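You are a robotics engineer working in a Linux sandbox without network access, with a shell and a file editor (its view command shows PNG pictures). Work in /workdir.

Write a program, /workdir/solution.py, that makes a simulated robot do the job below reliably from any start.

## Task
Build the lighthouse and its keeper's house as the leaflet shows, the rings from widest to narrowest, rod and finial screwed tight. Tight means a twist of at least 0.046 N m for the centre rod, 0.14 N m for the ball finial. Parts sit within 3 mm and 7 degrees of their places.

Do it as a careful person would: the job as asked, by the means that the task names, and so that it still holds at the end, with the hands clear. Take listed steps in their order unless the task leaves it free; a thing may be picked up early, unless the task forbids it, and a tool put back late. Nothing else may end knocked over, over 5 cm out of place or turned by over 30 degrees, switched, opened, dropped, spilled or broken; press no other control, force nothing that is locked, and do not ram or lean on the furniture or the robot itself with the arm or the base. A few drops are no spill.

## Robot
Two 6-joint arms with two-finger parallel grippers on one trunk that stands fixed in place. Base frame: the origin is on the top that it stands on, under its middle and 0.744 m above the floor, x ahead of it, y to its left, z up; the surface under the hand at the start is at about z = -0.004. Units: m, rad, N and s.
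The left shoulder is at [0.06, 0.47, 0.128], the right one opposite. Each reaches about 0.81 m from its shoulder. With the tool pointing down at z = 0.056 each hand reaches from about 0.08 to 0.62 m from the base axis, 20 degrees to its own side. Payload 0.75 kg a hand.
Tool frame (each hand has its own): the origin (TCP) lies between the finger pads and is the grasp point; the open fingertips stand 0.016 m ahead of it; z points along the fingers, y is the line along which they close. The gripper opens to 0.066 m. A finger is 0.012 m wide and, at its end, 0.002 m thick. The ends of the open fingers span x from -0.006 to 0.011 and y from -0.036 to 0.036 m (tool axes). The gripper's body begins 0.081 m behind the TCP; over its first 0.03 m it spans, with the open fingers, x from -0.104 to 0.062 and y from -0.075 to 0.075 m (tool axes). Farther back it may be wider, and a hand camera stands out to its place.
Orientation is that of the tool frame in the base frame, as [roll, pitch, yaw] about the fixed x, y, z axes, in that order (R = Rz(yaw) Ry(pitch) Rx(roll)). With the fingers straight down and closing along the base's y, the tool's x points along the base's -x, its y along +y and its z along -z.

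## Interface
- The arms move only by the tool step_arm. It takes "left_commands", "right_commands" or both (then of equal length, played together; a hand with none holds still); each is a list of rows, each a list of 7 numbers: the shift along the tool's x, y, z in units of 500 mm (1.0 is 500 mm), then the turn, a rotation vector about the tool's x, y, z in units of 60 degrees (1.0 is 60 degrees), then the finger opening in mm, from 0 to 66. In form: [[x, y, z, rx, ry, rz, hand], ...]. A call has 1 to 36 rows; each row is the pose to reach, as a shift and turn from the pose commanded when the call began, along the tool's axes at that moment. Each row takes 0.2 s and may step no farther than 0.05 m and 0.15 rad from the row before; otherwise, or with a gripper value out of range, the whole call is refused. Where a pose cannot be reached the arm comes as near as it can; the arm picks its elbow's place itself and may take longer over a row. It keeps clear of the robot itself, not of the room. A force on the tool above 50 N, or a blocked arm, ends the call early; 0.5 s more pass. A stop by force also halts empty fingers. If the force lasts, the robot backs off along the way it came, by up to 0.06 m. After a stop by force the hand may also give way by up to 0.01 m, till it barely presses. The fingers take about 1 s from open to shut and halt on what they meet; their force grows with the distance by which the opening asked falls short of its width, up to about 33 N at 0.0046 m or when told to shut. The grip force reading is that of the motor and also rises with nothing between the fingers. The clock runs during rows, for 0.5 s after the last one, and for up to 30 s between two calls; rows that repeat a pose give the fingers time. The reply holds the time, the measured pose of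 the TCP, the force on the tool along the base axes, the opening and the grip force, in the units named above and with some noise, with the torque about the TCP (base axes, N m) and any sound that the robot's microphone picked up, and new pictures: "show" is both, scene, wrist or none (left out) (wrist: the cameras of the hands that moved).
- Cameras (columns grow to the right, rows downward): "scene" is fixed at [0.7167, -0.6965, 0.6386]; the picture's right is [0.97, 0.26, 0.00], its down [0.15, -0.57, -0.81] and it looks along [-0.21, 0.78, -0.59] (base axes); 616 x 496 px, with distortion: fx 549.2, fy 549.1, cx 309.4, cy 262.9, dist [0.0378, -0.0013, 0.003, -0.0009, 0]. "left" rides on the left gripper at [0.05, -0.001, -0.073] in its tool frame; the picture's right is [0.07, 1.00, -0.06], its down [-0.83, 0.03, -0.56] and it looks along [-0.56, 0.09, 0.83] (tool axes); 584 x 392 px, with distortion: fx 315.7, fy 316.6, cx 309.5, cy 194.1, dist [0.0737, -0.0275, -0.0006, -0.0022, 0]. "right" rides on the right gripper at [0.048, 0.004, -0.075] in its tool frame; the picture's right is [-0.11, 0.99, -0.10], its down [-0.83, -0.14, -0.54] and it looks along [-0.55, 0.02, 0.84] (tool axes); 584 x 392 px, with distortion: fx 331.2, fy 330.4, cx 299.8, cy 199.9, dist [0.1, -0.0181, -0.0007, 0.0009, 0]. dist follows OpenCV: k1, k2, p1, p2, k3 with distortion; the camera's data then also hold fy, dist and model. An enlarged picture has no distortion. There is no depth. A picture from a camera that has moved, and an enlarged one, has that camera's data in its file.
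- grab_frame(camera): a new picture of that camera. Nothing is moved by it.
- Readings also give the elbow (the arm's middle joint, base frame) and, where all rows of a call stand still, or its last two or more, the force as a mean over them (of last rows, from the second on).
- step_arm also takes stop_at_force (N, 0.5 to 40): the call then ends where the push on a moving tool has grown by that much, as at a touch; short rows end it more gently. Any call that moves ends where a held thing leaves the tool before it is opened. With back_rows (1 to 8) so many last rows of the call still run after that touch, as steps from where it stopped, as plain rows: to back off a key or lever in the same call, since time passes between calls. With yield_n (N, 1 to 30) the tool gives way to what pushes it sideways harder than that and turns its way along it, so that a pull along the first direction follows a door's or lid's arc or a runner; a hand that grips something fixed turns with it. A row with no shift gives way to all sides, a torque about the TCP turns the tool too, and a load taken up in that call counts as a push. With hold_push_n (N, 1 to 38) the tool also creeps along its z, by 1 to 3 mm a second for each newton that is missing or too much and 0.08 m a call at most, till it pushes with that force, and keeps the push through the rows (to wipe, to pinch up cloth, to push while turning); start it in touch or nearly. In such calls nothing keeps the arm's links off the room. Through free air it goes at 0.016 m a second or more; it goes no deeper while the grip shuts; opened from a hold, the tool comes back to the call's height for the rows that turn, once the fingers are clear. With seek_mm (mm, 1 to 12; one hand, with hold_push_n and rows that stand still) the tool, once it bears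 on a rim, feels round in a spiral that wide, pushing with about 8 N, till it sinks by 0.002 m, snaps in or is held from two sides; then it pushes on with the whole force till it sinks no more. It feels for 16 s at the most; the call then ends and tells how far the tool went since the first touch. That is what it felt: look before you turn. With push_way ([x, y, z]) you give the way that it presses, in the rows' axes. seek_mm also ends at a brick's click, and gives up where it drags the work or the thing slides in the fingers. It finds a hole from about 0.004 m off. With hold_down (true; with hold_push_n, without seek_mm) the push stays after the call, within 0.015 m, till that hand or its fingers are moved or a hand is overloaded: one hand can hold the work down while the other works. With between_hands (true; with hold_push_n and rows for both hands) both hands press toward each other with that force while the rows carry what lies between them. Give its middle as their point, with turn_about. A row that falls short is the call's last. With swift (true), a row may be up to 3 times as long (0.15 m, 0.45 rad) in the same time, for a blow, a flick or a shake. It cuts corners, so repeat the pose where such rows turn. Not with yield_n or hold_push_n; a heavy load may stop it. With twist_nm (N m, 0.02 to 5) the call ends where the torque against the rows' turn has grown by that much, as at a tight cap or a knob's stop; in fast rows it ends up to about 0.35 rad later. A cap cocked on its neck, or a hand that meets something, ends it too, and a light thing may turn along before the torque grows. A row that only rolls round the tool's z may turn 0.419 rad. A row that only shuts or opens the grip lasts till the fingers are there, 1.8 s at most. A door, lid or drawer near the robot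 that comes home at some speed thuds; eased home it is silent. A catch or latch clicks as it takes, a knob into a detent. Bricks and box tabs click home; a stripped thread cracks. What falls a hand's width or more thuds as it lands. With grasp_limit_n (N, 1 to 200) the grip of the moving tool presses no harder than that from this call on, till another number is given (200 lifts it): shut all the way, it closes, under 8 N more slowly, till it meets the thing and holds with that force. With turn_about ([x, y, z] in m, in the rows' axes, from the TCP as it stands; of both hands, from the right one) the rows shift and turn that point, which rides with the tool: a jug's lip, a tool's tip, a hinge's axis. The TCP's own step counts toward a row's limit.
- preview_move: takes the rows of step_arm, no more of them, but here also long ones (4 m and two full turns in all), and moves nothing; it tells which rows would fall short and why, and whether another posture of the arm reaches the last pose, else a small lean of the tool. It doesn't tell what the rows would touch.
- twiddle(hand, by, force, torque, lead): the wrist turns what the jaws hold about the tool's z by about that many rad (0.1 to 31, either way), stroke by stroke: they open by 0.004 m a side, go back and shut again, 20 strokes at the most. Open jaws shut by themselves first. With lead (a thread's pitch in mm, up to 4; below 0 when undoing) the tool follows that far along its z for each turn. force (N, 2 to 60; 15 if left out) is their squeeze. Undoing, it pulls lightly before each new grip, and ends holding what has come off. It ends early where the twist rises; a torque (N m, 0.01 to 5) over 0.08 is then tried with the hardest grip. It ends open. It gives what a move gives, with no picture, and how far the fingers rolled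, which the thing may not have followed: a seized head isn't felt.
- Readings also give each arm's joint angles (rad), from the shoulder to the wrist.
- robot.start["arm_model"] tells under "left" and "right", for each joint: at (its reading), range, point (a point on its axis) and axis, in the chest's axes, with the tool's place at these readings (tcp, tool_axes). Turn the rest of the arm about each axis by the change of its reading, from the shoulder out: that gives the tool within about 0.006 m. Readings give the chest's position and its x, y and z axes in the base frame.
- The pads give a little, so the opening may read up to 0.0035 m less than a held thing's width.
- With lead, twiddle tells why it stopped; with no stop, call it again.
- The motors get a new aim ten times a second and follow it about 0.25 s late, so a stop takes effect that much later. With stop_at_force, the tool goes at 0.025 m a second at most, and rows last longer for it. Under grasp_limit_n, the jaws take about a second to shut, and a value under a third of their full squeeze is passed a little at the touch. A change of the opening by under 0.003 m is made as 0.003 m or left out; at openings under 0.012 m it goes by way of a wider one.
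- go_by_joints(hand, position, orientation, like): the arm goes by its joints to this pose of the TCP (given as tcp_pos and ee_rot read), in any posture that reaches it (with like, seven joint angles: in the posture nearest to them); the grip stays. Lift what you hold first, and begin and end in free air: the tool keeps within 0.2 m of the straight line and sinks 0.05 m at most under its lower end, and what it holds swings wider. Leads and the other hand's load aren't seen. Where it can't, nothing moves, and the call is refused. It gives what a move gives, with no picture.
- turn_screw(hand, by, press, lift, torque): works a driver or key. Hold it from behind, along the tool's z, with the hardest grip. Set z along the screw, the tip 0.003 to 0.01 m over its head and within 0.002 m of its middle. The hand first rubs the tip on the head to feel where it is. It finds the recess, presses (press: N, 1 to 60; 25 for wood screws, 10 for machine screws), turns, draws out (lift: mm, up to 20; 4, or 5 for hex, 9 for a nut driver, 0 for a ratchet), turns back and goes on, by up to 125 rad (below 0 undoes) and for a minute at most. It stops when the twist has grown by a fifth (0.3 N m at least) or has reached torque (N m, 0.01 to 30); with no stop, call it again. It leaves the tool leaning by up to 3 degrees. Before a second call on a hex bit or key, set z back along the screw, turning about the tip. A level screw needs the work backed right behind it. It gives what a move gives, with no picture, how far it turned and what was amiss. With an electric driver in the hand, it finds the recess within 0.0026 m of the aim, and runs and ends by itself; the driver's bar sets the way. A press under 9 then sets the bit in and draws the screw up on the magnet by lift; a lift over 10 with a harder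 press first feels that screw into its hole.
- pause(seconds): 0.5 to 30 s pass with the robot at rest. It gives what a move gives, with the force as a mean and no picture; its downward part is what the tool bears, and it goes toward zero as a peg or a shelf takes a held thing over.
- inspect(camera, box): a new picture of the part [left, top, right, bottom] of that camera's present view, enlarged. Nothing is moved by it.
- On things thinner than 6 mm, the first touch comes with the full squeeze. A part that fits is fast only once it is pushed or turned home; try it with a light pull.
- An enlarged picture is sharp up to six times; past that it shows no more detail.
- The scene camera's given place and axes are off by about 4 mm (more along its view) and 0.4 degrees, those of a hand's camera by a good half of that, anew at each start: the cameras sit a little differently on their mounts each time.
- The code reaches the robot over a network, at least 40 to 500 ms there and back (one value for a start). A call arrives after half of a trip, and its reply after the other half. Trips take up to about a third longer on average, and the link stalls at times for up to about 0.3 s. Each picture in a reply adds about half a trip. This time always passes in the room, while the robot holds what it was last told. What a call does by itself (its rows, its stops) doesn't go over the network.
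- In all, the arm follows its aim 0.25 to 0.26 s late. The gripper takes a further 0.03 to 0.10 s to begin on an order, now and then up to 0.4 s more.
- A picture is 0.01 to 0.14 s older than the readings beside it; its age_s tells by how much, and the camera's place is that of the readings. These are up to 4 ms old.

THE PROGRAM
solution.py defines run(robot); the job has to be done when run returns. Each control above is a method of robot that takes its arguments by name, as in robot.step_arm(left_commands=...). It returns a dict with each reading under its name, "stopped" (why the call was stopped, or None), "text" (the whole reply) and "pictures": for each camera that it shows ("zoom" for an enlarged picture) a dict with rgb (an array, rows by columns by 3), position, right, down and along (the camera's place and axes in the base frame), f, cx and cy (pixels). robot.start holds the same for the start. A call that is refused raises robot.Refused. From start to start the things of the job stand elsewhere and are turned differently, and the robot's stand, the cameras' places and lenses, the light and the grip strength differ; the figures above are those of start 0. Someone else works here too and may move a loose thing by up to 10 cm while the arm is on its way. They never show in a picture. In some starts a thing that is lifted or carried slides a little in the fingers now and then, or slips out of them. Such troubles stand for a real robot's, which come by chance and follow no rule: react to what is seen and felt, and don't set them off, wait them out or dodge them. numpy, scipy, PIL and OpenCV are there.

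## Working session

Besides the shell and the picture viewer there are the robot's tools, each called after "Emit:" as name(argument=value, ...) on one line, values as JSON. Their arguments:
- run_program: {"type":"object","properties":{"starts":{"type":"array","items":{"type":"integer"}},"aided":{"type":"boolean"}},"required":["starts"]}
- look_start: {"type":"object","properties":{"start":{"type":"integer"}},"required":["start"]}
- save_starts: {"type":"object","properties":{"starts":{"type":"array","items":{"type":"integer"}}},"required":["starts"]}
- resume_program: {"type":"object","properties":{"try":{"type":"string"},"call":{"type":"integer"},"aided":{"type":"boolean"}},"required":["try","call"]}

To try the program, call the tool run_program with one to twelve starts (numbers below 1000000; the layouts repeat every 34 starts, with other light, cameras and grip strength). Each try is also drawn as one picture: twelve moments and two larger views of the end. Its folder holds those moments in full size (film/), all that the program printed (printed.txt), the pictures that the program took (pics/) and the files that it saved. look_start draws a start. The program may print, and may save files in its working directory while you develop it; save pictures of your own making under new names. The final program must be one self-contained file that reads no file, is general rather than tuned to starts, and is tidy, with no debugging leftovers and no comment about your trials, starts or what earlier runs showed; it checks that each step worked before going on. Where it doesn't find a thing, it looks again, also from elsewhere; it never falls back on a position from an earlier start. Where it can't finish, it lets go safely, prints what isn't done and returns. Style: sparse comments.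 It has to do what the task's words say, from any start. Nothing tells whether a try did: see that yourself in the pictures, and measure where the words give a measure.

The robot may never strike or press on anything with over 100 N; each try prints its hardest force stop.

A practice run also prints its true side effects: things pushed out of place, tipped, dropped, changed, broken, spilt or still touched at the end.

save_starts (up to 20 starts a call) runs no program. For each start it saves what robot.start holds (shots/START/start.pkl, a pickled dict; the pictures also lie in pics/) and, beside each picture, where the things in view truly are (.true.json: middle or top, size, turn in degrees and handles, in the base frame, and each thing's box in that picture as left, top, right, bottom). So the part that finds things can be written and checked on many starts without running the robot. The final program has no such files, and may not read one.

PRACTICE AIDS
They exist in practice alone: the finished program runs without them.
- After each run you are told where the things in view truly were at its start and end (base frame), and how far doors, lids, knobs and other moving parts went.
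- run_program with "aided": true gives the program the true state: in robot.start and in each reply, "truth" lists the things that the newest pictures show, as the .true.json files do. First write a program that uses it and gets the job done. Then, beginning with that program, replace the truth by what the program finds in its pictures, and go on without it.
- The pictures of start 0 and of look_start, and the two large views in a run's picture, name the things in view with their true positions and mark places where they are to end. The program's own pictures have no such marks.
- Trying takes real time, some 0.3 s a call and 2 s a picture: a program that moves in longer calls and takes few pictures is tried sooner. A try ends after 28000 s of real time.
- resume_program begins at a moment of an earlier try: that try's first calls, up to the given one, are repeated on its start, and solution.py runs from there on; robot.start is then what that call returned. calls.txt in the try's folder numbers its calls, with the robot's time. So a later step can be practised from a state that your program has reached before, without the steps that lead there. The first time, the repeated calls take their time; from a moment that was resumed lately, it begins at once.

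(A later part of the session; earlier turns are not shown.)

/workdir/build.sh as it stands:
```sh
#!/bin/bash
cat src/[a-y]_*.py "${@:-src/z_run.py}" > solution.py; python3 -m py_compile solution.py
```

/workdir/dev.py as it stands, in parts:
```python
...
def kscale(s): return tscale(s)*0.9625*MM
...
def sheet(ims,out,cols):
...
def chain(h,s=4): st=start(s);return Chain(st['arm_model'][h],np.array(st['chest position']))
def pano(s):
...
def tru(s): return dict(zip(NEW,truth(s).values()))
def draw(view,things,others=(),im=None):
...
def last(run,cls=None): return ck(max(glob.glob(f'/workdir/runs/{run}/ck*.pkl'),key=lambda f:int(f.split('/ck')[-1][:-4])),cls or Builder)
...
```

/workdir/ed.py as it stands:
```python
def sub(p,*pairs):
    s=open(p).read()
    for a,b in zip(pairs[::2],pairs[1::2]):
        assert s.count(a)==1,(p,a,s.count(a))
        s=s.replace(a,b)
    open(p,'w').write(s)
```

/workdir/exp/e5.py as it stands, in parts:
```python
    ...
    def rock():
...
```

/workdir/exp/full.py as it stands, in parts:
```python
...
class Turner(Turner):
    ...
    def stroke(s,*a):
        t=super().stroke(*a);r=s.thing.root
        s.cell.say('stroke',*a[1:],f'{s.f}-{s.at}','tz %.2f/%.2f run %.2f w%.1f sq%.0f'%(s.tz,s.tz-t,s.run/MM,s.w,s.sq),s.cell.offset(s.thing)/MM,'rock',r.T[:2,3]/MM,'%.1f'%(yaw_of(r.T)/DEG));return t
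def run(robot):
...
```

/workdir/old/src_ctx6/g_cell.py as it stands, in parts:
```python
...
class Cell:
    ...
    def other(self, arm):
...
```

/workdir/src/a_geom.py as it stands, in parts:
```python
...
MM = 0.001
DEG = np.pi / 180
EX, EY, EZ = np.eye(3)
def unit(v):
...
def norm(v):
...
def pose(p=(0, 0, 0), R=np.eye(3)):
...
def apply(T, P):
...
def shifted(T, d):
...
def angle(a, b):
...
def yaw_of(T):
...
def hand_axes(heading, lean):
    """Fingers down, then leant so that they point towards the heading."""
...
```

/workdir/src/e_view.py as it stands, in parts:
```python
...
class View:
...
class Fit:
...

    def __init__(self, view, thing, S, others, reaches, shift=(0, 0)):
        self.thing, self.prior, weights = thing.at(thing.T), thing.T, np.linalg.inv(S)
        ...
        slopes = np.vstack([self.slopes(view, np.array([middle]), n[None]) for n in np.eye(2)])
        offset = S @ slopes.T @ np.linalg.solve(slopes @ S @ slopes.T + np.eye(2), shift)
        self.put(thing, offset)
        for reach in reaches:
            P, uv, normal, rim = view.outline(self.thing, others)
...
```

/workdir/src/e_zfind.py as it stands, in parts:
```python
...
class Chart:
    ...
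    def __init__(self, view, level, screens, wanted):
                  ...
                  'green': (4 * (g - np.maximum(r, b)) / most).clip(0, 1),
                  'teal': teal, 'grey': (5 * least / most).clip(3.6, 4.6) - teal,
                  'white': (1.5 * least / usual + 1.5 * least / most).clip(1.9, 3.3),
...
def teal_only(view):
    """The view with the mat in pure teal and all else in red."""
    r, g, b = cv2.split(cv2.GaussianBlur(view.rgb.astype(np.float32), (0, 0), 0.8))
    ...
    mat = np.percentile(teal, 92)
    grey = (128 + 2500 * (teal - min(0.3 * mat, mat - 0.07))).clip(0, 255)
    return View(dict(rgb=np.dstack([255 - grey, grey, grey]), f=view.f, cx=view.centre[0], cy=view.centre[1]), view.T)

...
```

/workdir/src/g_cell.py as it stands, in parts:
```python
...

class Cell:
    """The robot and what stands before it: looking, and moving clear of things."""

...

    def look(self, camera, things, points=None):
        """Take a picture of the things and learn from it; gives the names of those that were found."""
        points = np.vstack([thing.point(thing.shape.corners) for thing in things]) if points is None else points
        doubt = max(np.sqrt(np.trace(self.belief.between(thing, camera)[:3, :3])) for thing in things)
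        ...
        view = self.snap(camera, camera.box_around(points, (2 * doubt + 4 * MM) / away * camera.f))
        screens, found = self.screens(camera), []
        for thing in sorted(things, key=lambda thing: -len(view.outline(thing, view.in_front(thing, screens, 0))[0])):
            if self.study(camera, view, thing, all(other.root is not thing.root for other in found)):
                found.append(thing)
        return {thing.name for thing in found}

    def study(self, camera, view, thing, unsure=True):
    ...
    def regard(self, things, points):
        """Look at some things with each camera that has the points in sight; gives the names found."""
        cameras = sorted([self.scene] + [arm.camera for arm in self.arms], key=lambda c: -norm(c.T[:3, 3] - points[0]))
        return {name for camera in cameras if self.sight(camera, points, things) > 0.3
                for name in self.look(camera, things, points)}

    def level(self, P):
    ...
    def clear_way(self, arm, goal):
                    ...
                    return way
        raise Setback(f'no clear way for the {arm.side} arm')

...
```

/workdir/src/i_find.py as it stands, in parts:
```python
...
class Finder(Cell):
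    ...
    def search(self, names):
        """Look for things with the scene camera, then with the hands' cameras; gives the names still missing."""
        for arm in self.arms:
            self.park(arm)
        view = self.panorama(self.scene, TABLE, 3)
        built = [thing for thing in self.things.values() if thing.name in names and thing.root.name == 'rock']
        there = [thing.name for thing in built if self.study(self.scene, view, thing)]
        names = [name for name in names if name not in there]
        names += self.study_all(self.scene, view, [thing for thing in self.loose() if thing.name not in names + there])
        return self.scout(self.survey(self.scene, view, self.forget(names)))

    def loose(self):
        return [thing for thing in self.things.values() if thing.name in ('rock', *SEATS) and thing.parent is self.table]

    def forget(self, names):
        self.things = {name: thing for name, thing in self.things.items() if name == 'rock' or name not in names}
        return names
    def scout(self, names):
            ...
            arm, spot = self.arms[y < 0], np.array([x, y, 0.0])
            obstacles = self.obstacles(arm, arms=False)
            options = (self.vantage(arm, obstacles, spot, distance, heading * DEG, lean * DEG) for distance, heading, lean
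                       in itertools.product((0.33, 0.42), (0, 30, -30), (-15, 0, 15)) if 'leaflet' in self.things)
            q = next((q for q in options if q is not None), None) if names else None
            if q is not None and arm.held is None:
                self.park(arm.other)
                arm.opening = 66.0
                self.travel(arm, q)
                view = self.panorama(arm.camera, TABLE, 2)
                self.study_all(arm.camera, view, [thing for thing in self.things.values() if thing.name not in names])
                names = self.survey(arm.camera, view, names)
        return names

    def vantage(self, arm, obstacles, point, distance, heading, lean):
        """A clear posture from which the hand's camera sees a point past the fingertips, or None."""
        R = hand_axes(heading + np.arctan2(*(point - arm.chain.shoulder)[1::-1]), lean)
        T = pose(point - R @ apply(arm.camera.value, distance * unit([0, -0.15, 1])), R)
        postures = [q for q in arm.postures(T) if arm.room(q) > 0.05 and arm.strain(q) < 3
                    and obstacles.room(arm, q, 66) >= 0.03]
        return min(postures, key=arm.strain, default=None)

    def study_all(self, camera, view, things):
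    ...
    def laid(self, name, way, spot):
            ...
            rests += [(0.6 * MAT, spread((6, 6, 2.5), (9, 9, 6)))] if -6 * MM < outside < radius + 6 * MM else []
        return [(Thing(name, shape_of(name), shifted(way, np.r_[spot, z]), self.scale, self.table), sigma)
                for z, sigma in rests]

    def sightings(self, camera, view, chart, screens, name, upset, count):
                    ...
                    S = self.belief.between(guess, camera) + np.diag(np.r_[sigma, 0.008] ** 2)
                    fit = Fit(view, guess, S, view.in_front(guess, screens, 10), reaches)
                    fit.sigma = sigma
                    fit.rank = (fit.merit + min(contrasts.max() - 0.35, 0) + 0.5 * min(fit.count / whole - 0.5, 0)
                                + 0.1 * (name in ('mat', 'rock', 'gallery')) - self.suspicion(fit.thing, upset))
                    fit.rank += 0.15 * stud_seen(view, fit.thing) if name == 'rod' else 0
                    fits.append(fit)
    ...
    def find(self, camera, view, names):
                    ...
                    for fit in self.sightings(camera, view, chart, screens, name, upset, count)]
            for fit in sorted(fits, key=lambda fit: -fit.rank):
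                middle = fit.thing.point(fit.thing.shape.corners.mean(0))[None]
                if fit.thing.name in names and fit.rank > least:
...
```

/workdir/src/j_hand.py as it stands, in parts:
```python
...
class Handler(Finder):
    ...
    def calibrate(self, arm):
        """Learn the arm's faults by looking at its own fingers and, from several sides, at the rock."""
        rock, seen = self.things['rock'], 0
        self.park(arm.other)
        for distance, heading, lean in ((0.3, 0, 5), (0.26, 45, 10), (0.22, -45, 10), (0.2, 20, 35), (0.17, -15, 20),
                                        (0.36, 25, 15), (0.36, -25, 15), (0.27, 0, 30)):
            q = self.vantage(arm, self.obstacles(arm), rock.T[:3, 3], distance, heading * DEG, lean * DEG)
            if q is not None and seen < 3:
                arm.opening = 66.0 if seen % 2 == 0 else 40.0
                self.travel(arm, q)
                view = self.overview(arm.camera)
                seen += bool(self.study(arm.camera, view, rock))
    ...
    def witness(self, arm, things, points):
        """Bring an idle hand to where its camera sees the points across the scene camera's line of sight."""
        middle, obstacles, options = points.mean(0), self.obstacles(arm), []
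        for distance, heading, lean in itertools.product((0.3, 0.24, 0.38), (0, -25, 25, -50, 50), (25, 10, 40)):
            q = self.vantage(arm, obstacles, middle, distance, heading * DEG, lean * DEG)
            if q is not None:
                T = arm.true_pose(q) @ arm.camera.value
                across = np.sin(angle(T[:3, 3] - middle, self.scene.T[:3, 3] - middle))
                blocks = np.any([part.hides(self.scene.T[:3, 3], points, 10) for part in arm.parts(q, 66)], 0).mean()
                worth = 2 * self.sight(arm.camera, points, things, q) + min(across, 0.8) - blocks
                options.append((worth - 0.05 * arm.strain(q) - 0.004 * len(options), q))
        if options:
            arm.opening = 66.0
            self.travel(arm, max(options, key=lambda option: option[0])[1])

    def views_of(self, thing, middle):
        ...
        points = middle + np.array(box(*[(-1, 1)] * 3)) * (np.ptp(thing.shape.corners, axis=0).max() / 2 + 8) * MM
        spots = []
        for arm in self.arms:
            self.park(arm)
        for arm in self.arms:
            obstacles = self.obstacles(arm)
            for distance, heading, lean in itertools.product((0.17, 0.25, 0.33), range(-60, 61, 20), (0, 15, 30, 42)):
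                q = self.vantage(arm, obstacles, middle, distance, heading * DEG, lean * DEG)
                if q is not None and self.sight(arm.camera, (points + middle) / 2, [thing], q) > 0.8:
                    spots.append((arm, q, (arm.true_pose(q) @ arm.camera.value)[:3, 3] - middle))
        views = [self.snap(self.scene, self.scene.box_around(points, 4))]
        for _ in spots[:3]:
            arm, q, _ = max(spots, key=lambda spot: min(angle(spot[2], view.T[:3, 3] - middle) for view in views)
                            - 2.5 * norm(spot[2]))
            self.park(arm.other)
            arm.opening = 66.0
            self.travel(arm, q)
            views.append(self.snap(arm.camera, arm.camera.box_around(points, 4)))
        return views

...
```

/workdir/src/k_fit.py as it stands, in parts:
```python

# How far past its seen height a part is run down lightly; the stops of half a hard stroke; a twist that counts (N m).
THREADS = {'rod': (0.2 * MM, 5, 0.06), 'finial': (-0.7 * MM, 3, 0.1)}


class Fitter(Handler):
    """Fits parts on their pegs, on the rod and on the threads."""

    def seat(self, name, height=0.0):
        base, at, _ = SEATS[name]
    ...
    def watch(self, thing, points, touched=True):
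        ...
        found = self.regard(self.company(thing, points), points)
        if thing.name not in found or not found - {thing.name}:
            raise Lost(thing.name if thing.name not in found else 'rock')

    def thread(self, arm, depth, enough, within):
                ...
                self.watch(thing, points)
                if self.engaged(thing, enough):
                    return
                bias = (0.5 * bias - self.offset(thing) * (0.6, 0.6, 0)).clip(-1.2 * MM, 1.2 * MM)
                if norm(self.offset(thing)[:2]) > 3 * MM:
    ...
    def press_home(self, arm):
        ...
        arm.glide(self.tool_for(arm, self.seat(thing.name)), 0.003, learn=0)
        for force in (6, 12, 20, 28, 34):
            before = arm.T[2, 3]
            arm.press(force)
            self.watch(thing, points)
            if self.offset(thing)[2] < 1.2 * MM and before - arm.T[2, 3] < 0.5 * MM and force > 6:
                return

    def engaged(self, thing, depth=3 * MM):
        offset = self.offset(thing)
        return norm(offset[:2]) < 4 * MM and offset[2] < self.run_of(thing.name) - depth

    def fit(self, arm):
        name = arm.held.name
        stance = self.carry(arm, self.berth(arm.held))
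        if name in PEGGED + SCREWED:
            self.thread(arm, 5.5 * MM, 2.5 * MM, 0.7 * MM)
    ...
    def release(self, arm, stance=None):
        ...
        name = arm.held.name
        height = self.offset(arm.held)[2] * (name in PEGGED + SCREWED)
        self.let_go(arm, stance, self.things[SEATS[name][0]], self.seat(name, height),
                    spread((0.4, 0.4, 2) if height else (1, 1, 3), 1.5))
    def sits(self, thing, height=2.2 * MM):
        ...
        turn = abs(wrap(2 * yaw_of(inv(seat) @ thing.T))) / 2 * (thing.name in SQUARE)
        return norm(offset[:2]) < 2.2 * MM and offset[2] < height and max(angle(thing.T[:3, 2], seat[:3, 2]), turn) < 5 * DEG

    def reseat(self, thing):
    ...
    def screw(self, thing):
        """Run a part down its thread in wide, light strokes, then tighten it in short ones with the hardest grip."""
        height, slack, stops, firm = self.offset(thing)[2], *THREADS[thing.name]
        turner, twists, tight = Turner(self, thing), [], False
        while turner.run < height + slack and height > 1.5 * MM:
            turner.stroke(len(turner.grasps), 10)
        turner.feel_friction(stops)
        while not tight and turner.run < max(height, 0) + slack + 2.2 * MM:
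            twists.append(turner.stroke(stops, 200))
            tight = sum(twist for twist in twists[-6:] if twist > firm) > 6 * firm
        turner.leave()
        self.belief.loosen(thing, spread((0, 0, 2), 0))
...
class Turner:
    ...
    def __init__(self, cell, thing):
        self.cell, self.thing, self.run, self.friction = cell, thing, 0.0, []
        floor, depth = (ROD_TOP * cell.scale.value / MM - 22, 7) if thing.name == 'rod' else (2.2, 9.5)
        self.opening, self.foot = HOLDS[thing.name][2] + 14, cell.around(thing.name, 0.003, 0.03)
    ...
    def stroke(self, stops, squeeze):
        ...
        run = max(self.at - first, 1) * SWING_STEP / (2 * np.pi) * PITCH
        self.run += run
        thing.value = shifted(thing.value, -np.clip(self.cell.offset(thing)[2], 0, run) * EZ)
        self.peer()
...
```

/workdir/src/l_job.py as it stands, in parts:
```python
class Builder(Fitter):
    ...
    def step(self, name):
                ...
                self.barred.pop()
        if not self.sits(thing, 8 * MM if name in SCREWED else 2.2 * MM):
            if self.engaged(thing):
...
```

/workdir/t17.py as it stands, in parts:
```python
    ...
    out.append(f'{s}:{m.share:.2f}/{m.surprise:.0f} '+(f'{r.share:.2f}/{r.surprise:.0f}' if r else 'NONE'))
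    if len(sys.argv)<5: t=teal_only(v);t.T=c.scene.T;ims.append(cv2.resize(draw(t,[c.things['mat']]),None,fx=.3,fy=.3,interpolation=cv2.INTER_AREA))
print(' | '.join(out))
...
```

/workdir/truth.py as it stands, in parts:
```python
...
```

View /workdir/v/m.jpg

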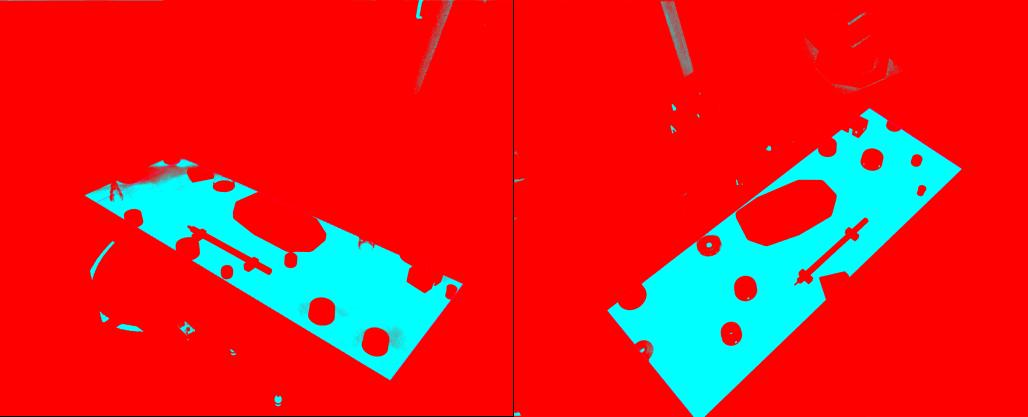

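```bash
cd /workdir; python3 - <<'E'
import ed
ed.sub('src/e_zfind.py',"""    grey = (128 + 2500 * (teal - min(0.3 * mat, mat - 0.07))).clip(0, 255)
""","""    grey = sum((64 + 1250 * (teal + glare - min(0.3 * mat, mat - 0.07))).clip(0, 127) for glare in (0, 0.08))
""")
ed.sub('src/i_find.py',"""                    fit.rank = (fit.merit + min(contrasts.max() - 0.35, 0) + 0.5 * min(fit.count / whole - 0.5, 0)
                                + 0.1 * (name in ('mat', 'rock', 'gallery')) - self.suspicion(fit.thing, upset))
""","""                    fit.rank = (fit.merit + min(contrasts.max() - 0.35, 0) - self.suspicion(fit.thing, upset)
                                + 0.5 * min(fit.count / whole - 0.5, fit.count / 26 - 1, 0)
                                + 0.1 * (name in ('mat', 'rock', 'gallery')))
""",
"""            q = next((q for q in options if q is not None), None) if names else None
            if q is not None and arm.held is None:
                self.park(arm.other)
                arm.opening = 66.0
                self.travel(arm, q)
                view = self.panorama(arm.camera, TABLE, 2)
                self.study_all(arm.camera, view, [thing for thing in self.things.values() if thing.name not in names])
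                names = self.survey(arm.camera, view, names)
        return names
""","""            if self.visit(arm, options):
                view = self.panorama(arm.camera, TABLE, 2)
                self.study_all(arm.camera, view, [thing for thing in self.things.values() if thing.name not in names])
                names = self.survey(arm.camera, view, names)
        return names
""",
"""            obstacles = self.obstacles(arm, arms=False)
            options = (self.vantage(arm, obstacles, spot, distance, heading * DEG, lean * DEG) for distance, heading, lean
                       in itertools.product((0.33, 0.42), (0, 30, -30), (-15, 0, 15)) if 'leaflet' in self.things)
""","""            if not names or arm.held or 'leaflet' not in self.things:
                continue
            self.park(arm.other)
            options = self.vantages(arm, spot, box((0.33, 0.42), (0, 30, -30), (-15, 0, 15)))
""",
"""    def vantage(self, arm, obstacles, point, distance, heading, lean):
        \"\"\"A clear posture from which the hand's camera sees a point past the fingertips, or None.\"\"\"
        R = hand_axes(heading + np.arctan2(*(point - arm.chain.shoulder)[1::-1]), lean)
        T = pose(point - R @ apply(arm.camera.value, distance * unit([0, -0.15, 1])), R)
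        postures = [q for q in arm.postures(T) if arm.room(q) > 0.05 and arm.strain(q) < 3
                    and obstacles.room(arm, q, 66) >= 0.03]
        return min(postures, key=arm.strain, default=None)
""","""    def vantages(self, arm, point, sides):
        \"\"\"Clear postures in which a hand's camera sees a point, from sides given as distance, heading and lean.\"\"\"
        obstacles = self.obstacles(arm)
        for distance, heading, lean in sides:
            R = hand_axes(heading * DEG + np.arctan2(*(point - arm.chain.shoulder)[1::-1]), lean * DEG)
            T = pose(point - R @ apply(arm.camera.value, distance * unit([0, -0.15, 1])), R)
            postures = [q for q in arm.postures(T) if arm.room(q) > 0.05 and arm.strain(q) < 3
                        and obstacles.room(arm, q, 66) >= 0.03]
            yield from sorted(postures, key=arm.strain)[:1]

    def visit(self, arm, postures):
        \"\"\"Open a hand and bring it to the first of the postures that it can get to; tells whether there was one.\"\"\"
        for q in itertools.islice(postures, 4):
            opening, arm.opening = arm.opening, 66.0
            try:
                self.travel(arm, q)
                return True
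            except Blocked:
                arm.opening = opening
        return False
""")
ed.sub('src/g_cell.py',"raise Setback(f'no clear way","raise Blocked(f'no clear way",
"""class Cell:
""","""class Blocked(Setback):
    \"\"\"No clear way leads to a posture.\"\"\"


class Cell:
""",
"""    def look(self, camera, things, points=None):
        \"\"\"Take a picture of the things and learn from it; gives the names of those that were found.\"\"\"
""","""    def look(self, camera, things, points=None, settled=()):
        \"\"\"Take a picture of the things and learn from it; gives the fit of each thing that was found.\"\"\"
""",
"""        screens, found = self.screens(camera), []
        for thing in sorted(things, key=lambda thing: -len(view.outline(thing, view.in_front(thing, screens, 0))[0])):
            if self.study(camera, view, thing, all(other.root is not thing.root for other in found)):
                found.append(thing)
        return {thing.name for thing in found}
""","""        screens, roots, found = self.screens(camera), {thing.root for thing in things}, {}
        marks = [thing for thing in self.things.values() if thing.name in SQUARE and thing.root in roots]
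        shown = {thing: len(view.outline(thing, view.in_front(thing, screens, 0))[0]) for thing in things + marks}
        for thing in sorted(shown, key=shown.get, reverse=True):
            first = thing.root not in [other.root for other in found]
            if thing in things or first and shown[thing] > 40:
                fit = self.study(camera, view, thing, first and thing.root not in settled)
                found.update({thing: fit} if fit else {})
        return found
""",
"""gives the names found.\"\"\"
        cameras = sorted([self.scene] + [arm.camera for arm in self.arms], key=lambda c: -norm(c.T[:3, 3] - points[0]))
        return {name for camera in cameras if self.sight(camera, points, things) > 0.3
                for name in self.look(camera, things, points)}
""","""gives the things found.\"\"\"
        cameras, fits = [self.scene] + [arm.camera for arm in self.arms], []
        for camera in sorted(cameras, key=lambda camera: -norm(camera.T[:3, 3] - points[0])):
            if self.sight(camera, points, things) > 0.3:
                settled = [thing.root for thing, fit in fits if fit.merit > 0.8 and fit.count > 80]
                fits += self.look(camera, things, points, settled if len(fits) > 2 else ()).items()
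        return {thing for thing, _ in fits}
""")
ed.sub('src/j_hand.py',"""        rock, seen = self.things['rock'], 0
        self.park(arm.other)
        for distance, heading, lean in ((0.3, 0, 5), (0.26, 45, 10), (0.22, -45, 10), (0.2, 20, 35), (0.17, -15, 20),
                                        (0.36, 25, 15), (0.36, -25, 15), (0.27, 0, 30)):
            q = self.vantage(arm, self.obstacles(arm), rock.T[:3, 3], distance, heading * DEG, lean * DEG)
            if q is not None and seen < 3:
                arm.opening = 66.0 if seen % 2 == 0 else 40.0
                self.travel(arm, q)
                view""","""        rock, seen = self.things['rock'], 0
        sides = ((0.3, 0, 5), (0.26, 45, 10), (0.22, -45, 10), (0.2, 20, 35), (0.17, -15, 20), (0.36, 25, 15),
                 (0.36, -25, 15), (0.27, 0, 30))
        self.park(arm.other)
        for q in self.vantages(arm, rock.T[:3, 3], sides):
            if seen < 3 and self.visit(arm, [q]):
                if seen == 1:
                    arm.grip(40.0)
                view""",
"""        middle, obstacles, options = points.mean(0), self.obstacles(arm), []
        for distance, heading, lean in itertools.product((0.3, 0.24, 0.38), (0, -25, 25, -50, 50), (25, 10, 40)):
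            q = self.vantage(arm, obstacles, middle, distance, heading * DEG, lean * DEG)
            if q is not None:
                T = arm.true_pose(q) @ arm.camera.value
                across = np.sin(angle(T[:3, 3] - middle, self.scene.T[:3, 3] - middle))
                blocks = np.any([part.hides(self.scene.T[:3, 3], points, 10) for part in arm.parts(q, 66)], 0).mean()
                worth = 2 * self.sight(arm.camera, points, things, q) + min(across, 0.8) - blocks
                options.append((worth - 0.05 * arm.strain(q) - 0.004 * len(options), q))
        if options:
            arm.opening = 66.0
            self.travel(arm, max(options, key=lambda option: option[0])[1])
""","""        middle, options = points.mean(0), []
        for q in self.vantages(arm, middle, box((0.3, 0.24, 0.38), (0, -25, 25, -50, 50), (25, 10, 40))):
            T = arm.true_pose(q) @ arm.camera.value
            across = np.sin(angle(T[:3, 3] - middle, self.scene.T[:3, 3] - middle))
            blocks = np.any([part.hides(self.scene.T[:3, 3], points, 10) for part in arm.parts(q, 66)], 0).mean()
            worth = 2 * self.sight(arm.camera, points, things, q) + min(across, 0.8) - blocks
            options.append((worth - 0.05 * arm.strain(q) - 0.004 * len(options), q))
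        self.visit(arm, [q for _, q in sorted(options, key=lambda option: -option[0])])
""",
"""        spots = []
        for arm in self.arms:
            self.park(arm)
        for arm in self.arms:
            obstacles = self.obstacles(arm)
            for distance, heading, lean in itertools.product((0.17, 0.25, 0.33), range(-60, 61, 20), (0, 15, 30, 42)):
                q = self.vantage(arm, obstacles, middle, distance, heading * DEG, lean * DEG)
                if q is not None and self.sight(arm.camera, (points + middle) / 2, [thing], q) > 0.8:
                    spots.append((arm, q, (arm.true_pose(q) @ arm.camera.value)[:3, 3] - middle))
        views = [self.snap(self.scene, self.scene.box_around(points, 4))]
        for _ in spots[:3]:
            arm, q, _ = max(spots, key=lambda spot: min(angle(spot[2], view.T[:3, 3] - middle) for view in views)
                            - 2.5 * norm(spot[2]))
            self.park(arm.other)
            arm.opening = 66.0
            self.travel(arm, q)
            views.append(self.snap(arm.camera, arm.camera.box_around(points, 4)))
""","""        for arm in self.arms:
            self.park(arm)
        spots = [(arm, q, (arm.true_pose(q) @ arm.camera.value)[:3, 3] - middle) for arm in self.arms
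                 for q in self.vantages(arm, middle, box((0.17, 0.25, 0.33), range(-60, 61, 20), (0, 15, 30, 42)))
                 if self.sight(arm.camera, (points + middle) / 2, [thing], q) > 0.8]
        views = [self.snap(self.scene, self.scene.box_around(points, 4))]
        while spots and len(views) < 4:
            spots.sort(key=lambda spot: min(angle(spot[2], view.T[:3, 3] - middle) for view in views)
                       - 2.5 * norm(spot[2]))
            arm, q, _ = spots.pop()
            self.park(arm.other)
            if self.visit(arm, [q]):
                views.append(self.snap(arm.camera, arm.camera.box_around(points, 4)))
""")
E
grep -n "self.look(\|cell.look(\|regard(" src/*.py | cut -c1-150
```

```text
src/g_cell.py:103:    def regard(self, things, points):
src/g_cell.py:109:                fits += self.look(camera, things, points, settled if len(fits) > 2 else ()).items()
src/j_hand.py:31:        self.look(self.scene, [self.fingers(arm)], apply(arm.T, np.array(box((-15, 15), (-45, 45), (-25, 16))) * MM))
src/j_hand.py:80:        if best.worth < 0.5 * len(views) or not self.regard([thing], thing.point(thing.shape.corners)):
src/j_hand.py:91:            if not self.look(arm.camera, [thing]):
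src/j_hand.py:120:        if arm.empty or not (self.look(arm.camera, [arm.held]) or self.look(self.scene, [arm.held])):
src/j_hand.py:155:        self.regard([thing], thing.point(thing.shape.corners))
src/j_hand.py:162:        if not self.regard([thing], thing.point(thing.shape.corners)):
src/k_fit.py:37:        found = self.regard(self.company(thing, points), points)
src/k_fit.py:134:            self.look(arm.camera, [thing for thing in self.things.values() if thing.root is rock])
src/k_fit.py:188:        if not cell.look(self.arm.camera, cell.company(thing, points), points):
```

```bash
cd /workdir; python3 - <<'E'
import ed
ed.sub('src/g_cell.py',"""            first = thing.root not in [other.root for other in found]
            if thing in things or first and shown[thing] > 40:
                fit = self.study(camera, view, thing, first and thing.root not in settled)
                found.update({thing: fit} if fit else {})
""","""            if thing in things or shown[thing] > 40 and not any(other.shape.lines for other in found):
                fit = self.study(camera, view, thing, thing.root not in [other.root for other in (*found, *settled)])
                if fit:
                    found[thing] = fit
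""","""                settled = [thing.root for thing, fit in fits if fit.merit > 0.8 and fit.count > 80]
                fits += self.look(camera, things, points, settled if len(fits) > 2 else ()).items()
""","""                settled = [thing for thing, fit in fits if thing.shape.lines and fit.merit > 0.8 and fit.count > 80]
                fits += self.look(camera, things, points, settled).items()
""")
ed.sub('src/k_fit.py',"""        if thing.name not in found or not found - {thing.name}:
            raise Lost(thing.name if thing.name not in found else 'rock')
""","""        if thing not in found or len(found) < 2:
            raise Lost('rock' if thing in found else thing.name)
""",
"""                if self.engaged(thing, enough):
                    return
""","""                if self.engaged(thing, enough - 0.7 * MM * (attempt > 1)):
                    return
""",
"""        for force in (6, 12, 20, 28, 34):
            before = arm.T[2, 3]
            arm.press(force)
            self.watch(thing, points)
            if self.offset(thing)[2] < 1.2 * MM and before - arm.T[2, 3] < 0.5 * MM and force > 6:
                return
""","""        for force in (6, 12, 20, 28, 34):
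            before = self.offset(thing)[2]
            if force == 20:
                arm.grip(0.0, 200)
            arm.press(force)
            slid = -self.offset(thing)[2]
            if slid > 1 * MM:
                self.belief.hang(thing, arm, IN_HAND, shifted(thing.T, slid * EZ))
            self.watch(thing, points)
            if force > 6 and before - 0.5 * MM < self.offset(thing)[2] < 1.2 * MM:
                return
""",
"""    def engaged(self, thing, depth=3 * MM):
""","""    def engaged(self, thing, depth=1.5 * MM):
""",
"""        height = self.offset(arm.held)[2] * (name in PEGGED + SCREWED)
""","""        height = max(self.offset(arm.held)[2], 0.1 * MM) * (name in PEGGED + SCREWED)
""",
"""        return norm(offset[:2]) < 2.2 * MM and offset[2] < height and max(angle(thing.T[:3, 2], seat[:3, 2]), turn) < 5 * DEG
""","""        tilt = angle(thing.T[:3, 2], seat[:3, 2])
        return norm(offset[:2]) < 2.2 * MM and offset[2] < height and max(tilt, turn) < 5 * DEG
""",
"""# How far past its seen height a part is run down lightly; the stops of half a hard stroke; a twist that counts (N m).
THREADS = {'rod': (0.2 * MM, 5, 0.06), 'finial': (-0.7 * MM, 3, 0.1)}
""","""# slack: how far past its seen height a part is run down lightly; light, hard: the least run with each grip, as heights
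# can be misjudged; stops: half of a hard stroke; firm: a twist that counts (N m).
THREADS = {'rod': SimpleNamespace(slack=0.2 * MM, light=5 * MM, hard=8.5 * MM, stops=5, firm=0.06),
           'finial': SimpleNamespace(slack=-0.7 * MM, light=4 * MM, hard=7 * MM, stops=3, firm=0.1)}
""",
"""        height, slack, stops, firm = self.offset(thing)[2], *THREADS[thing.name]
        turner, twists, tight = Turner(self, thing), [], False
        while turner.run < height + slack and height > 1.5 * MM:
            turner.stroke(len(turner.grasps), 10)
        turner.feel_friction(stops)
        while not tight and turner.run < max(height, 0) + slack + 2.2 * MM:
            twists.append(turner.stroke(stops, 200))
            tight = sum(twist for twist in twists[-6:] if twist > firm) > 6 * firm
""","""        thread, height = THREADS[thing.name], max(self.offset(thing)[2], 0)
        home = self.run_down + height + thread.slack
        turner, twists, tight = Turner(self, thing), [], False
        while self.run_down < max(home * (height > 1.5 * MM), thread.light):
            turner.stroke(len(turner.grasps), 10)
        turner.feel_friction(thread.stops)
        while not tight and self.run_down < max(home + 2.2 * MM, thread.hard):
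            twists.append(turner.stroke(thread.stops, 200))
            tight = sum(twist for twist in twists[-6:] if twist > thread.firm) > 6 * thread.firm
""",
"""        self.cell, self.thing, self.run, self.friction = cell, thing, 0.0, []
""","""        self.cell, self.thing, self.friction = cell, thing, []
""",
"""        self.run += run
""","""        self.cell.run_down += run
""",
"""        name = arm.held.name
        stance = self.carry(arm, self.berth(arm.held))
""","""        name, self.run_down = arm.held.name, 0.0
        stance = self.carry(arm, self.berth(arm.held))
""",
"""    \"\"\"Fits parts on their pegs, on the rod and on the threads.\"\"\"
""","""    \"\"\"Fits parts on their pegs, on the rod and on the threads.\"\"\"
    run_down = 0.0
""")
ed.sub('src/l_job.py',"8 * MM if name in SCREWED","self.run_of(name) - 1.5 * MM if name in SCREWED")
ed.sub('exp/full.py',"s.run/MM","s.cell.run_down/MM")
E
cat t13.py | head -40; grep -h " sits " runs/030*/log.txt | sed -E 's/.*sits \[ *([^ ]+) +([^ ]+) +([^ ]+) *\].*/\3/' | sort -n | awk '{a[NR]=$1} END{for(i=1;i<=8;i++)printf "%s ",a[i]; print "...",a[int(NR/2)]}'; P=$(ls pano/*.png | sed 's/pano.//;s/.png//' | sort -n); echo $P | xargs -n 27 -P2 sh -c 'OMP_NUM_THREADS=1 ./py t17.py "$@"' _ | tr '|' '\n' | awk -F'[:/ ]+' '{sub(/^ /,"")} $2<0.8||$3>4||/NONE/' | paste -s
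```

```text
from dev import *
# dry run of new code paths against a stub robot
c=before('027_start114',900);R=readings('027_start114')
class Stub:
    Refused=KeyError
    def step_arm(s,**k):
        r=dict(R[min(R)],stopped=None,text='')
        for a in c.arms:
            q=a.q;w=a.width
            if a.side+'_commands' in k:
                row=k[a.side+'_commands'][-1];T=a.commanded@pose(np.array(row[:3])*.5,rot(np.array(row[3:6])*60*DEG))
                q=min(a.chain.ik(T),key=lambda p:norm(wrap(p-a.q)));q=q-a.band(q).mean(0);w=max(row[6],21)
            T=a.chain.fk(q);r.update({a.side+'_tcp_pos':T[:3,3],a.side+'_ee_rot':Rotation.from_matrix(T[:3,:3]).as_euler('xyz'),a.side+'_joint angles':np.insert(q,2,0),a.side+'_width':w*MM,a.side+'_finger_force':10})
        return r
    def go_by_joints(s,**k): return s.step_arm()
    def inspect(s,camera,box): return dict(pictures=dict(zoom=dict(rgb=np.zeros((392,584,3)),f=600,cx=300,cy=200)))
c.robot=c.arms[0].robot=c.arms[1].robot=Stub();t=c.things['finial'];t0=time.time()
try: c.examine(t)
except Lost as e: print(e,time.time()-t0)
Arm.bear_down=lambda s,f:None;c.look=lambda cam,things,P=None:{t.name for t in things}
c.belief.hang(t,c.things['rod'],spread(1,1),c.seat('finial',0.003));t0=time.time()
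try: c.screw(t)
except Setback as e: print(e)
print(time.time()-t0,c.offset(t))
-27. -2.5 -2.3 -2.3 -2.3 -2.2 -1.9 -1.9 ... -0.4
126:0.67/6 NONE 	127:0.79/1 0.85/2 
```

```bash
cd /workdir; python3 - <<'E'
import ed
ed.sub('src/k_fit.py',"depth=1.5 * MM):","depth=3 * MM):")
ed.sub('t13.py',"c.look=lambda cam,things,P=None:{t.name for t in things}","import types;c.look=lambda cam,things,P=None,s=():{t:types.SimpleNamespace(merit=1,count=99) for t in things}")
ed.sub('t17.py',"fx=.3,fy=.3","fx=.5,fy=.5","draw(t,[c.things['mat']])","cv2.polylines(t.rgb.copy(),[t.project(c.things['mat'].point([(x,y,6.7) for x,y in oblong(-149,149,-418,418)])).astype(np.int32)],True,(0,0,0),3)[400:]")
E
./py t13.py; ./py t17.py 126
```

```text
lost sight of the finial 2.4256434440612793
15.17548155784607 [-0.  0.  0.]
126:0.67/6 NONE
```

View /workdir/v/m.jpg

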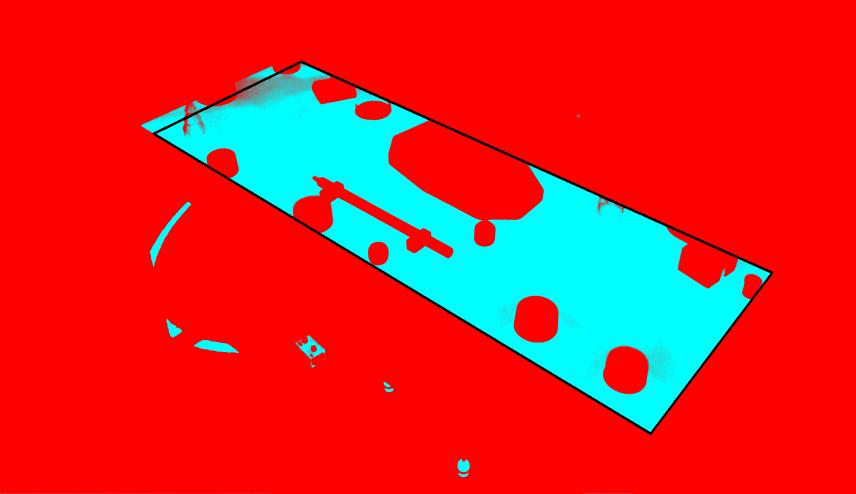

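```bash
cd /workdir; python3 - <<'E'
import ed
ed.sub('src/i_find.py',"""        return [(Thing(name, shape_of(name), shifted(way, np.r_[spot, z]), self.scale, self.table), sigma)
                for z, sigma in rests]
""","""        return [(Thing(name, shape_of(name), shifted(way, at[0] + (0, y, z)), self.scale, self.table), sigma)
                for z, sigma in rests for y in ((0, -0.025, 0.025) if name == 'mat' else [0])]
""")
E
P=$(ls pano/*.png | sed 's/pano.//;s/.png//' | sort -n); time (echo $P | xargs -n 27 -P2 sh -c 'OMP_NUM_THREADS=1 ./py t17.py "$@"' _ | tr '|' '\n' | awk -F'[:/ ]+' '{sub(/^ /,"")} $2<0.8||$3>4||/NONE/' | paste -s);  ./py t7.py 126 131| cut -c1-150; python3 lint.py | head -20
```

```text
126:0.68/5 NONE 	127:0.79/1 0.84/1 
126 missing ['rock'] t 23.8 scale 0.988
  mat      0.73 su 5.2 n320 | mat 0.70 n320 su10.4  tilt 0
  ring 3   0.98 su 0.8 n 57 | ring 1 0.62 n61 su6.0 [ 7. -2. -9.] tilt 1
  ring 1   0.96 su 3.0 n 64 | ring 1 0.62 n61 su6.0 [ 4. -9. -9.] tilt 1
  lens     0.96 su 1.8 n 36 | finial 0.81 n23 su0.2 [ 9. -2. -6.] tilt 1
  spruce   0.96 su 4.6 n 54 | spruce 0.16 n71 su2.7 [  4. -11.  -8.] tilt 2
  ring 5   0.95 su 4.3 n 75 | ring 5 0.58 n60 su14.2 [ 9. -2. -5.] tilt 1
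  ring 7   0.94 su 2.4 n 54 | ring 5 0.58 n60 su14.2 [  5. -10.  -8.] tilt 1
  ring 6   0.93 su 5.9 n 74 | ring 6 0.43 n60 su5.4 [10. -0. -5.] tilt 1
  ring 4   0.89 su 7.2 n 69 | ring 2 0.59 n73 su16.5 [ 7. -6. -6.] tilt 1
  glazing  0.88 su 0.8 n 98 | glazing 0.53 n82 su2.2 [13.  2. -5.] tilt 1
  chimney  0.86 su 0.8 n 41 | chimney 0.67 n42 su6.7 [14.  2. -4.] tilt 0
  roof     0.86 su 5.8 n 83 | roof 0.45 n83 su1.8 [ 7. -2. -7.] tilt 1
  cap      0.86 su 2.4 n 57 | chimney 0.67 n42 su6.7 [ 5. -5. -9.] tilt 1
  finial   0.85 su 0.1 n 23 | finial 0.81 n23 su0.2  tilt 1
  house    0.85 su 6.2 n166 | house 0.28 n154 su2.3 [14.  3. -4.] tilt 1
  ring 2   0.85 su 5.4 n 75 | ring 2 0.59 n73 su16.5 [12.  2. -6.] tilt 11
  gallery  0.75 su 1.1 n146 [  6.  -3. -13.] tilt 1
131 missing [] t 15.0 scale 0.999
  rock     0.93 su 2.9 n215 | rock 0.36 n216 su0.7 [7. 1. 1.] tilt 0
  gallery  0.85 su 0.1 n152 | glazing 0.47 n86 su0.5 [ 9.  3. -2.] tilt 0
  roof     0.74 su 0.8 n 83 [9. 3. 2.] tilt 6
attr? min 661
attr? max 661
unused: ['persistent_id', 'persistent_load']
long: [1509, 1519, 1948, 2197, 2199, 2203, 2211, 2222, 2224, 2240, 2245, 2259]
real	2m11.301s
user	4m11.777s
sys	0m3.334s
```

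```bash
cd /workdir; sed -i 's|fit.count / 26 - 1|fit.count / 22 - 1|' src/i_find.py; cat > t18.py <<'E'
from dev import *
import types
class F(Finder):
    def sightings(s,*a):
        f=super().sightings(*a)
        for x in f[:9]: print((x.prior[:2,3]/MM).round(),round(yaw_of(x.prior)/DEG),(x.thing.T[:3,3]/MM).round(),'%.3f'%(x.thing.scale.value/kscale(126)),'%.2f %.0f'%(x.share,x.surprise))
        raise SystemExit
v,d=pano(126);c=F(types.SimpleNamespace(start=d['start']));print(KIT_SCALE/kscale(126))
for a in c.arms: a.q=c.parked(a);a.move(0)
c.find(c.scene,teal_only(v),['mat'])
E
./py t18.py
```

```text
0.9616897342715017
[487.  -4.] 8 [489. -11.   1.] 0.970 0.67 6
[487. -29.] 8 [482. -19.  -7.] 0.982 0.67 8
[487.  21.] 8 [493.   1.   6.] 0.949 0.70 17
[474. -11.] 8 [484. -16.  -5.] 0.978 0.67 9
[474. -36.] 8 [477. -24. -12.] 0.991 0.67 11
[474.  14.] 8 [489.  -5.   1.] 0.957 0.69 21
[479.  -9.] 10 [486. -14.  -3.] 0.976 0.68 10
[479. -34.] 10 [479. -23. -11.] 0.988 0.68 11
[479.  16.] 10 [492.  -7.   5.] 0.964 0.68 13
```

```bash
cd /workdir; python3 - <<'E'
import ed
ed.sub('src/i_find.py',"""        return [(Thing(name, shape_of(name), shifted(way, at[0] + (0, y, z)), self.scale, self.table), sigma)
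                for z, sigma in rests for y in ((0, -0.025, 0.025) if name == 'mat' else [0])]
""","""        return [(Thing(name, shape_of(name), shifted(way, np.r_[spot, z]), self.scale, self.table), sigma)
                for z, sigma in rests]
""","""                    fit = Fit(view, guess, S, view.in_front(guess, screens, 10), reaches)
""","""                    fit = max((Fit(view, guess, S, view.in_front(guess, screens, 10), reaches, growth=growth)
                               for growth in ((0, -0.05, 0.05) if name == 'mat' else [0])), key=lambda fit: fit.merit)
""")
ed.sub('src/e_view.py',"reaches, shift=(0, 0)):","reaches, shift=(0, 0), growth=0.0):","""np.eye(2), shift)
""","""np.eye(2), shift)
        offset[6] += growth
""")
E
./py t18.py | head -4; P=$(ls pano/*.png | sed 's/pano.//;s/.png//' | sort -n); echo $P | xargs -n 27 -P2 sh -c 'OMP_NUM_THREADS=1 ./py t7.py "$@" > v/t7_$1.txt 2>&1' _; cat v/t7_54.txt v/t7_108.txt | grep -vE "missing \[\]|^  *rock" | sed 's/  */ /g' | awk '{c[$1]++} $1!="gallery"&&$1!="glazing"{print} END{for(k in c)printf "%s:%d ",k,c[k]}' | cut -c1-100 | tail -32;  cat v/t7_54.txt v/t7_108.txt | grep -c "missing \[\]"
```

```text
0.9616897342715017
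[487.  -4.] 8 [489. -11.   1.] 0.970 0.68 6
[474. -11.] 8 [484. -16.  -5.] 0.978 0.67 9
[479.  -9.] 10 [486. -14.  -3.] 0.976 0.68 10
 finial 0.89 su 0.5 n 22 | finial 0.80 n20 su0.1 tilt 0
 finial 0.90 su 0.2 n 21 | finial 0.87 n17 su0.6 tilt 1
 lens 0.66 su 0.3 n 26 [-141. 24. 0.] tilt 90
 spruce 0.80 su 0.2 n 64 [ 3. 1. -2.] tilt 0
 spruce 0.79 su 0.6 n 54 [ 2. -3. 1.] tilt 1
 mat 0.94 su 2.0 n294 | mat 0.91 n294 su6.0 tilt 0
 chimney 0.72 su 0.3 n 39 [-9. 6. -1.] tilt 89
 roof 0.70 su 1.7 n 76 [-20. 5. -2.] tilt 7
 finial 0.82 su 0.3 n 23 | finial 0.73 n22 su0.2 tilt 0
126 missing ['rock'] t 22.9 scale 0.989
 mat 0.73 su 6.3 n320 | mat 0.70 n320 su10.4 tilt 0
 lens 0.96 su 1.8 n 36 | finial 0.87 n23 su0.2 [ 3. 1. -6.] tilt 1
 spruce 0.96 su 4.6 n 54 | spruce 0.09 n76 su2.3 [-3. -7. -7.] tilt 1
 ring 1 0.95 su 2.8 n 64 | ring 1 0.63 n61 su5.9 [-4. -7. -8.] tilt 1
 ring 7 0.94 su 2.4 n 54 | ring 5 0.58 n60 su13.8 [-3. -7. -8.] tilt 1
 finial 0.91 su 0.1 n 23 | finial 0.87 n23 su0.2 tilt 0
 chimney 0.86 su 0.8 n 41 | chimney 0.53 n38 su0.0 [10. 5. -4.] tilt 0
 cap 0.86 su 2.3 n 56 | chimney 0.53 n38 su0.0 [-3. -3. -9.] tilt 1
 house 0.85 su 6.4 n166 | house 0.33 n130 su3.0 [ 7. 5. -6.] tilt 1
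 ring 2 0.85 su 5.3 n 75 | ring 2 0.58 n73 su16.7 [ 6. 4. -8.] tilt 11
 mat 0.88 su 1.3 n302 | mat 0.65 n184 su2.1 tilt 0
 finial 0.92 su 0.6 n 28 | finial 0.87 n28 su0.2 tilt 6
 lens 0.95 su 0.2 n 35 | finial 0.92 n24 su2.5 [ 4. -7. -3.] tilt 0
 finial 0.77 su 2.1 n 22 tilt 89
 mat 0.95 su 2.8 n294 | mat 0.89 n294 su10.2 tilt 0
 finial 0.88 su 0.4 n 21 | lens 0.78 n36 su1.0 tilt 1
 roof 0.73 su 1.1 n 83 [8. 7. 2.] tilt 6
 ring 4 0.69 su 0.1 n 54 [ 3. 3. -3.] tilt 0
 mat 0.97 su 0.5 n304 | mat 0.90 n304 su8.9 tilt 0
 finial 0.82 su 4.3 n 22 | finial 0.73 n22 su0.0 tilt 18
 house 0.78 su 0.5 n149 [4. 4. 1.] tilt 1
finial:13 rod:4 cap:3 house:4 chimney:4 mat:13 spruce:3 ring:4 lens:7 gallery:44 roof:6 126:1 glazin
52
```

```bash
cd /workdir; python3 - <<'E'
import ed
ed.sub('src/i_find.py',"""                    fit = max((Fit(view, guess, S, view.in_front(guess, screens, 10), reaches, growth=growth)
                               for growth in ((0, -0.05, 0.05) if name == 'mat' else [0])), key=lambda fit: fit.merit)
""","""                    fit = Fit(view, guess, S, view.in_front(guess, screens, 10), reaches)
""")
ed.sub('src/e_view.py',"reaches, shift=(0, 0), growth=0.0):","reaches, shift=(0, 0)):","""        offset[6] += growth
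""","")
ed.sub('src/e_zfind.py',"""    grey = sum((64 + 1250 * (teal + glare - min(0.3 * mat, mat - 0.07))).clip(0, 127) for glare in (0, 0.08))
""","""    grey = (75 + 1500 * (teal - min(0.3 * mat, mat - 0.07))).clip(0, 150)
    patches = cv2.findContours((grey > 75).astype(np.uint8), cv2.RETR_EXTERNAL, cv2.CHAIN_APPROX_SIMPLE)[0]
    for patch in sorted(patches, key=cv2.contourArea)[-1:]:
        grey += cv2.fillConvexPoly(np.zeros_like(grey), cv2.convexHull(patch), 105)
""",'"""The view with the mat in pure teal and all else in red."""','"""The view with the mat in pure teal, what stands on it in grey, and all else in red."""')
E
cat > det.sh <<'E'
#!/bin/bash
rm -f v/t7_*.txt; P=$(ls pano/*.png | sed 's/pano.//;s/.png//' | sort -n); N=$(( ($(echo $P | wc -w)+1)/2 )); echo $P | xargs -n $N -P2 sh -c 'OMP_NUM_THREADS=1 ./py t7.py "$@" > v/t7_$1.txt 2>&1' _
cat v/t7_*.txt | sed 's/  */ /g' | awk '/missing/{s=$1; n++; if($3!="[]")print; next} $NF>30||($1=="mat"&&$2<0.82)||($1=="rock"&&$2<0.8){print s,$0} END{print n}' | cut -c1-100
E
chmod +x det.sh; ./det.sh
```

```text
116  rod 1.08 su 0.2 n119 | rod 0.98 n111 su0.6 tilt 90
118 missing ['lens'] t 14.7 scale 0.999
124  chimney 0.72 su 0.3 n 39 [-9. 6. -1.] tilt 89
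126 missing ['rock'] t 22.8 scale 0.987
126  mat 0.79 su16.0 n320 | mat 0.78 n320 su10.9 tilt 0
129  finial 0.78 su 2.9 n 22 tilt 91
130  rod 1.14 su 0.2 n103 | rod 1.05 n110 su3.5 tilt 90
54  rod 1.02 su 1.2 n102 | rod 0.94 n91 su1.1 tilt 92
56  chimney 0.68 su 2.6 n 36 [ 4. 5. -4.] tilt 92
59  rod 1.07 su 0.5 n125 | rod 0.97 n117 su0.3 tilt 90
66  rod 1.13 su 0.2 n105 | rod 1.04 n114 su3.7 tilt 90
90  chimney 0.80 su 0.2 n 35 [ 1. -21. 4.] tilt 87
53
```

```bash
cd /workdir; ./py t14.py 126 rock | head -4; ./py t14.py 118 lens finial 2>&1 | head -6; grep -A5 "^118" v/t7_*.txt | cut -d: -f2 | cut -c1-100; grep -h "examined finial" runs/030_start129/log.txt; ./py -c "
from dev import *
print(kscale(126)/KIT_SCALE, last('030_start126').scale.value/KIT_SCALE, kscale(118)/KIT_SCALE)
v,d=pano(118);u=v.project(np.array(tru(118)['lens']['centre'])).astype(int);im=np.array(Image.open('v/p118.png'));a=im[u[1]-150:u[1]+150,u[0]-250:u[0]+250]
v,d=pano(126);u=v.project(np.array(tru(126)['rock']['centre'])).astype(int);b=v.rgb[u[1]-150:u[1]+150,u[0]-250:u[0]+250];sheet([a,b],'v/m.jpg',2)"
```

```text
  blobs [(6, 0.17)]
rock False 30 [0.55 0.3 ] rank 0.19 merit 0.26 n236
rock False 30 [0.51 0.34] rank 0.12 merit 0.18 n205
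  blobs [(6, 0.17)]
lens False 12 [0.57 0.34] rank 0.81 merit 0.81 n30
lens False 12 [0.42 0.37] rank 0.64 merit 0.64 n30
lens False 12 [ 0.62 -0.11] rank 0.48 merit 0.48 n38
lens False 12 [0.62 0.03] rank 0.43 merit 0.43 n36
  blobs [(1, 0.73)]
finial False 12 [0.57 0.34] rank 0.90 merit 0.92 n21
118 missing ['lens'] t 14.7 scale 0.999
v/t7_108.txt-  rock     0.96 su 1.7 n217 | rock 0.39 n216 su1.8 [11.  2. -1.] tilt 0
v/t7_108.txt-  finial   0.90 su 0.1 n 21 | finial 0.88 n18 su0.5  tilt 1
v/t7_108.txt-119 missing [] t 14.8 scale 1.002
v/t7_108.txt-  rock     0.96 su 2.1 n212 | rock 0.40 n213 su1.8 [-12.   3.  -1.] tilt 0
v/t7_108.txt-  glazing  0.86 su 0.3 n 98 | glazing 0.67 n97 su0.4 [-6.  9.  5.] tilt 1
#875 t1685 r4170 examined finial tilt 89 -> 2
1.0398364091486523 1.0533773018378874 0.9865970208455052
```

View /workdir/v/m.jpg

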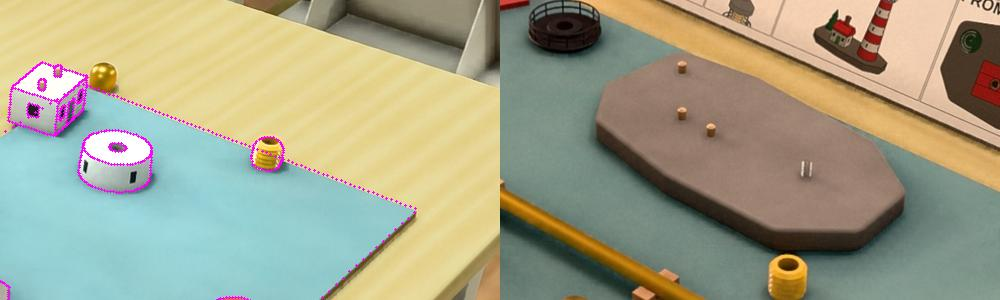

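```bash
cd /workdir; python3 - <<'E'
import ed
ed.sub('src/e_zfind.py',"'grey': (5 * least / most).clip(3.6, 4.6) - teal,","'grey': (2 * least / most).clip(1.4, 1.85) - 1.5 * teal,")
ed.sub('src/i_find.py',"""            for fit in sorted(fits, key=lambda fit: -fit.rank):
""","""            # The finial's plain outline fits the lens too, so it has the last choice.
            for fit in sorted(fits, key=lambda fit: 0.15 * (fit.thing.name == 'finial') - fit.rank):
""","""        return [thing for thing in self.things.values() if thing.name in ('rock', *SEATS) and thing.parent is self.table]
""","""        return [thing for name, thing in self.things.items() if name in ('rock', *SEATS) and thing.parent is self.table]
""")
E
./det.sh | grep -v " rod"; ./build.sh; python3 lint.py
```

```text
124  chimney 0.74 su 0.4 n 39 [-9. 6. -1.] tilt 89
126 missing ['rock'] t 25.0 scale 0.987
126  mat 0.79 su16.0 n320 | mat 0.78 n320 su10.9 tilt 0
129  finial 0.77 su 2.1 n 22 tilt 89
56  chimney 0.68 su 2.6 n 36 [ 4. 5. -3.] tilt 92
90  chimney 0.80 su 0.2 n 35 [ 1. -21. 4.] tilt 87
53
attr? min 661
attr? max 661
unused: []
long: []
```

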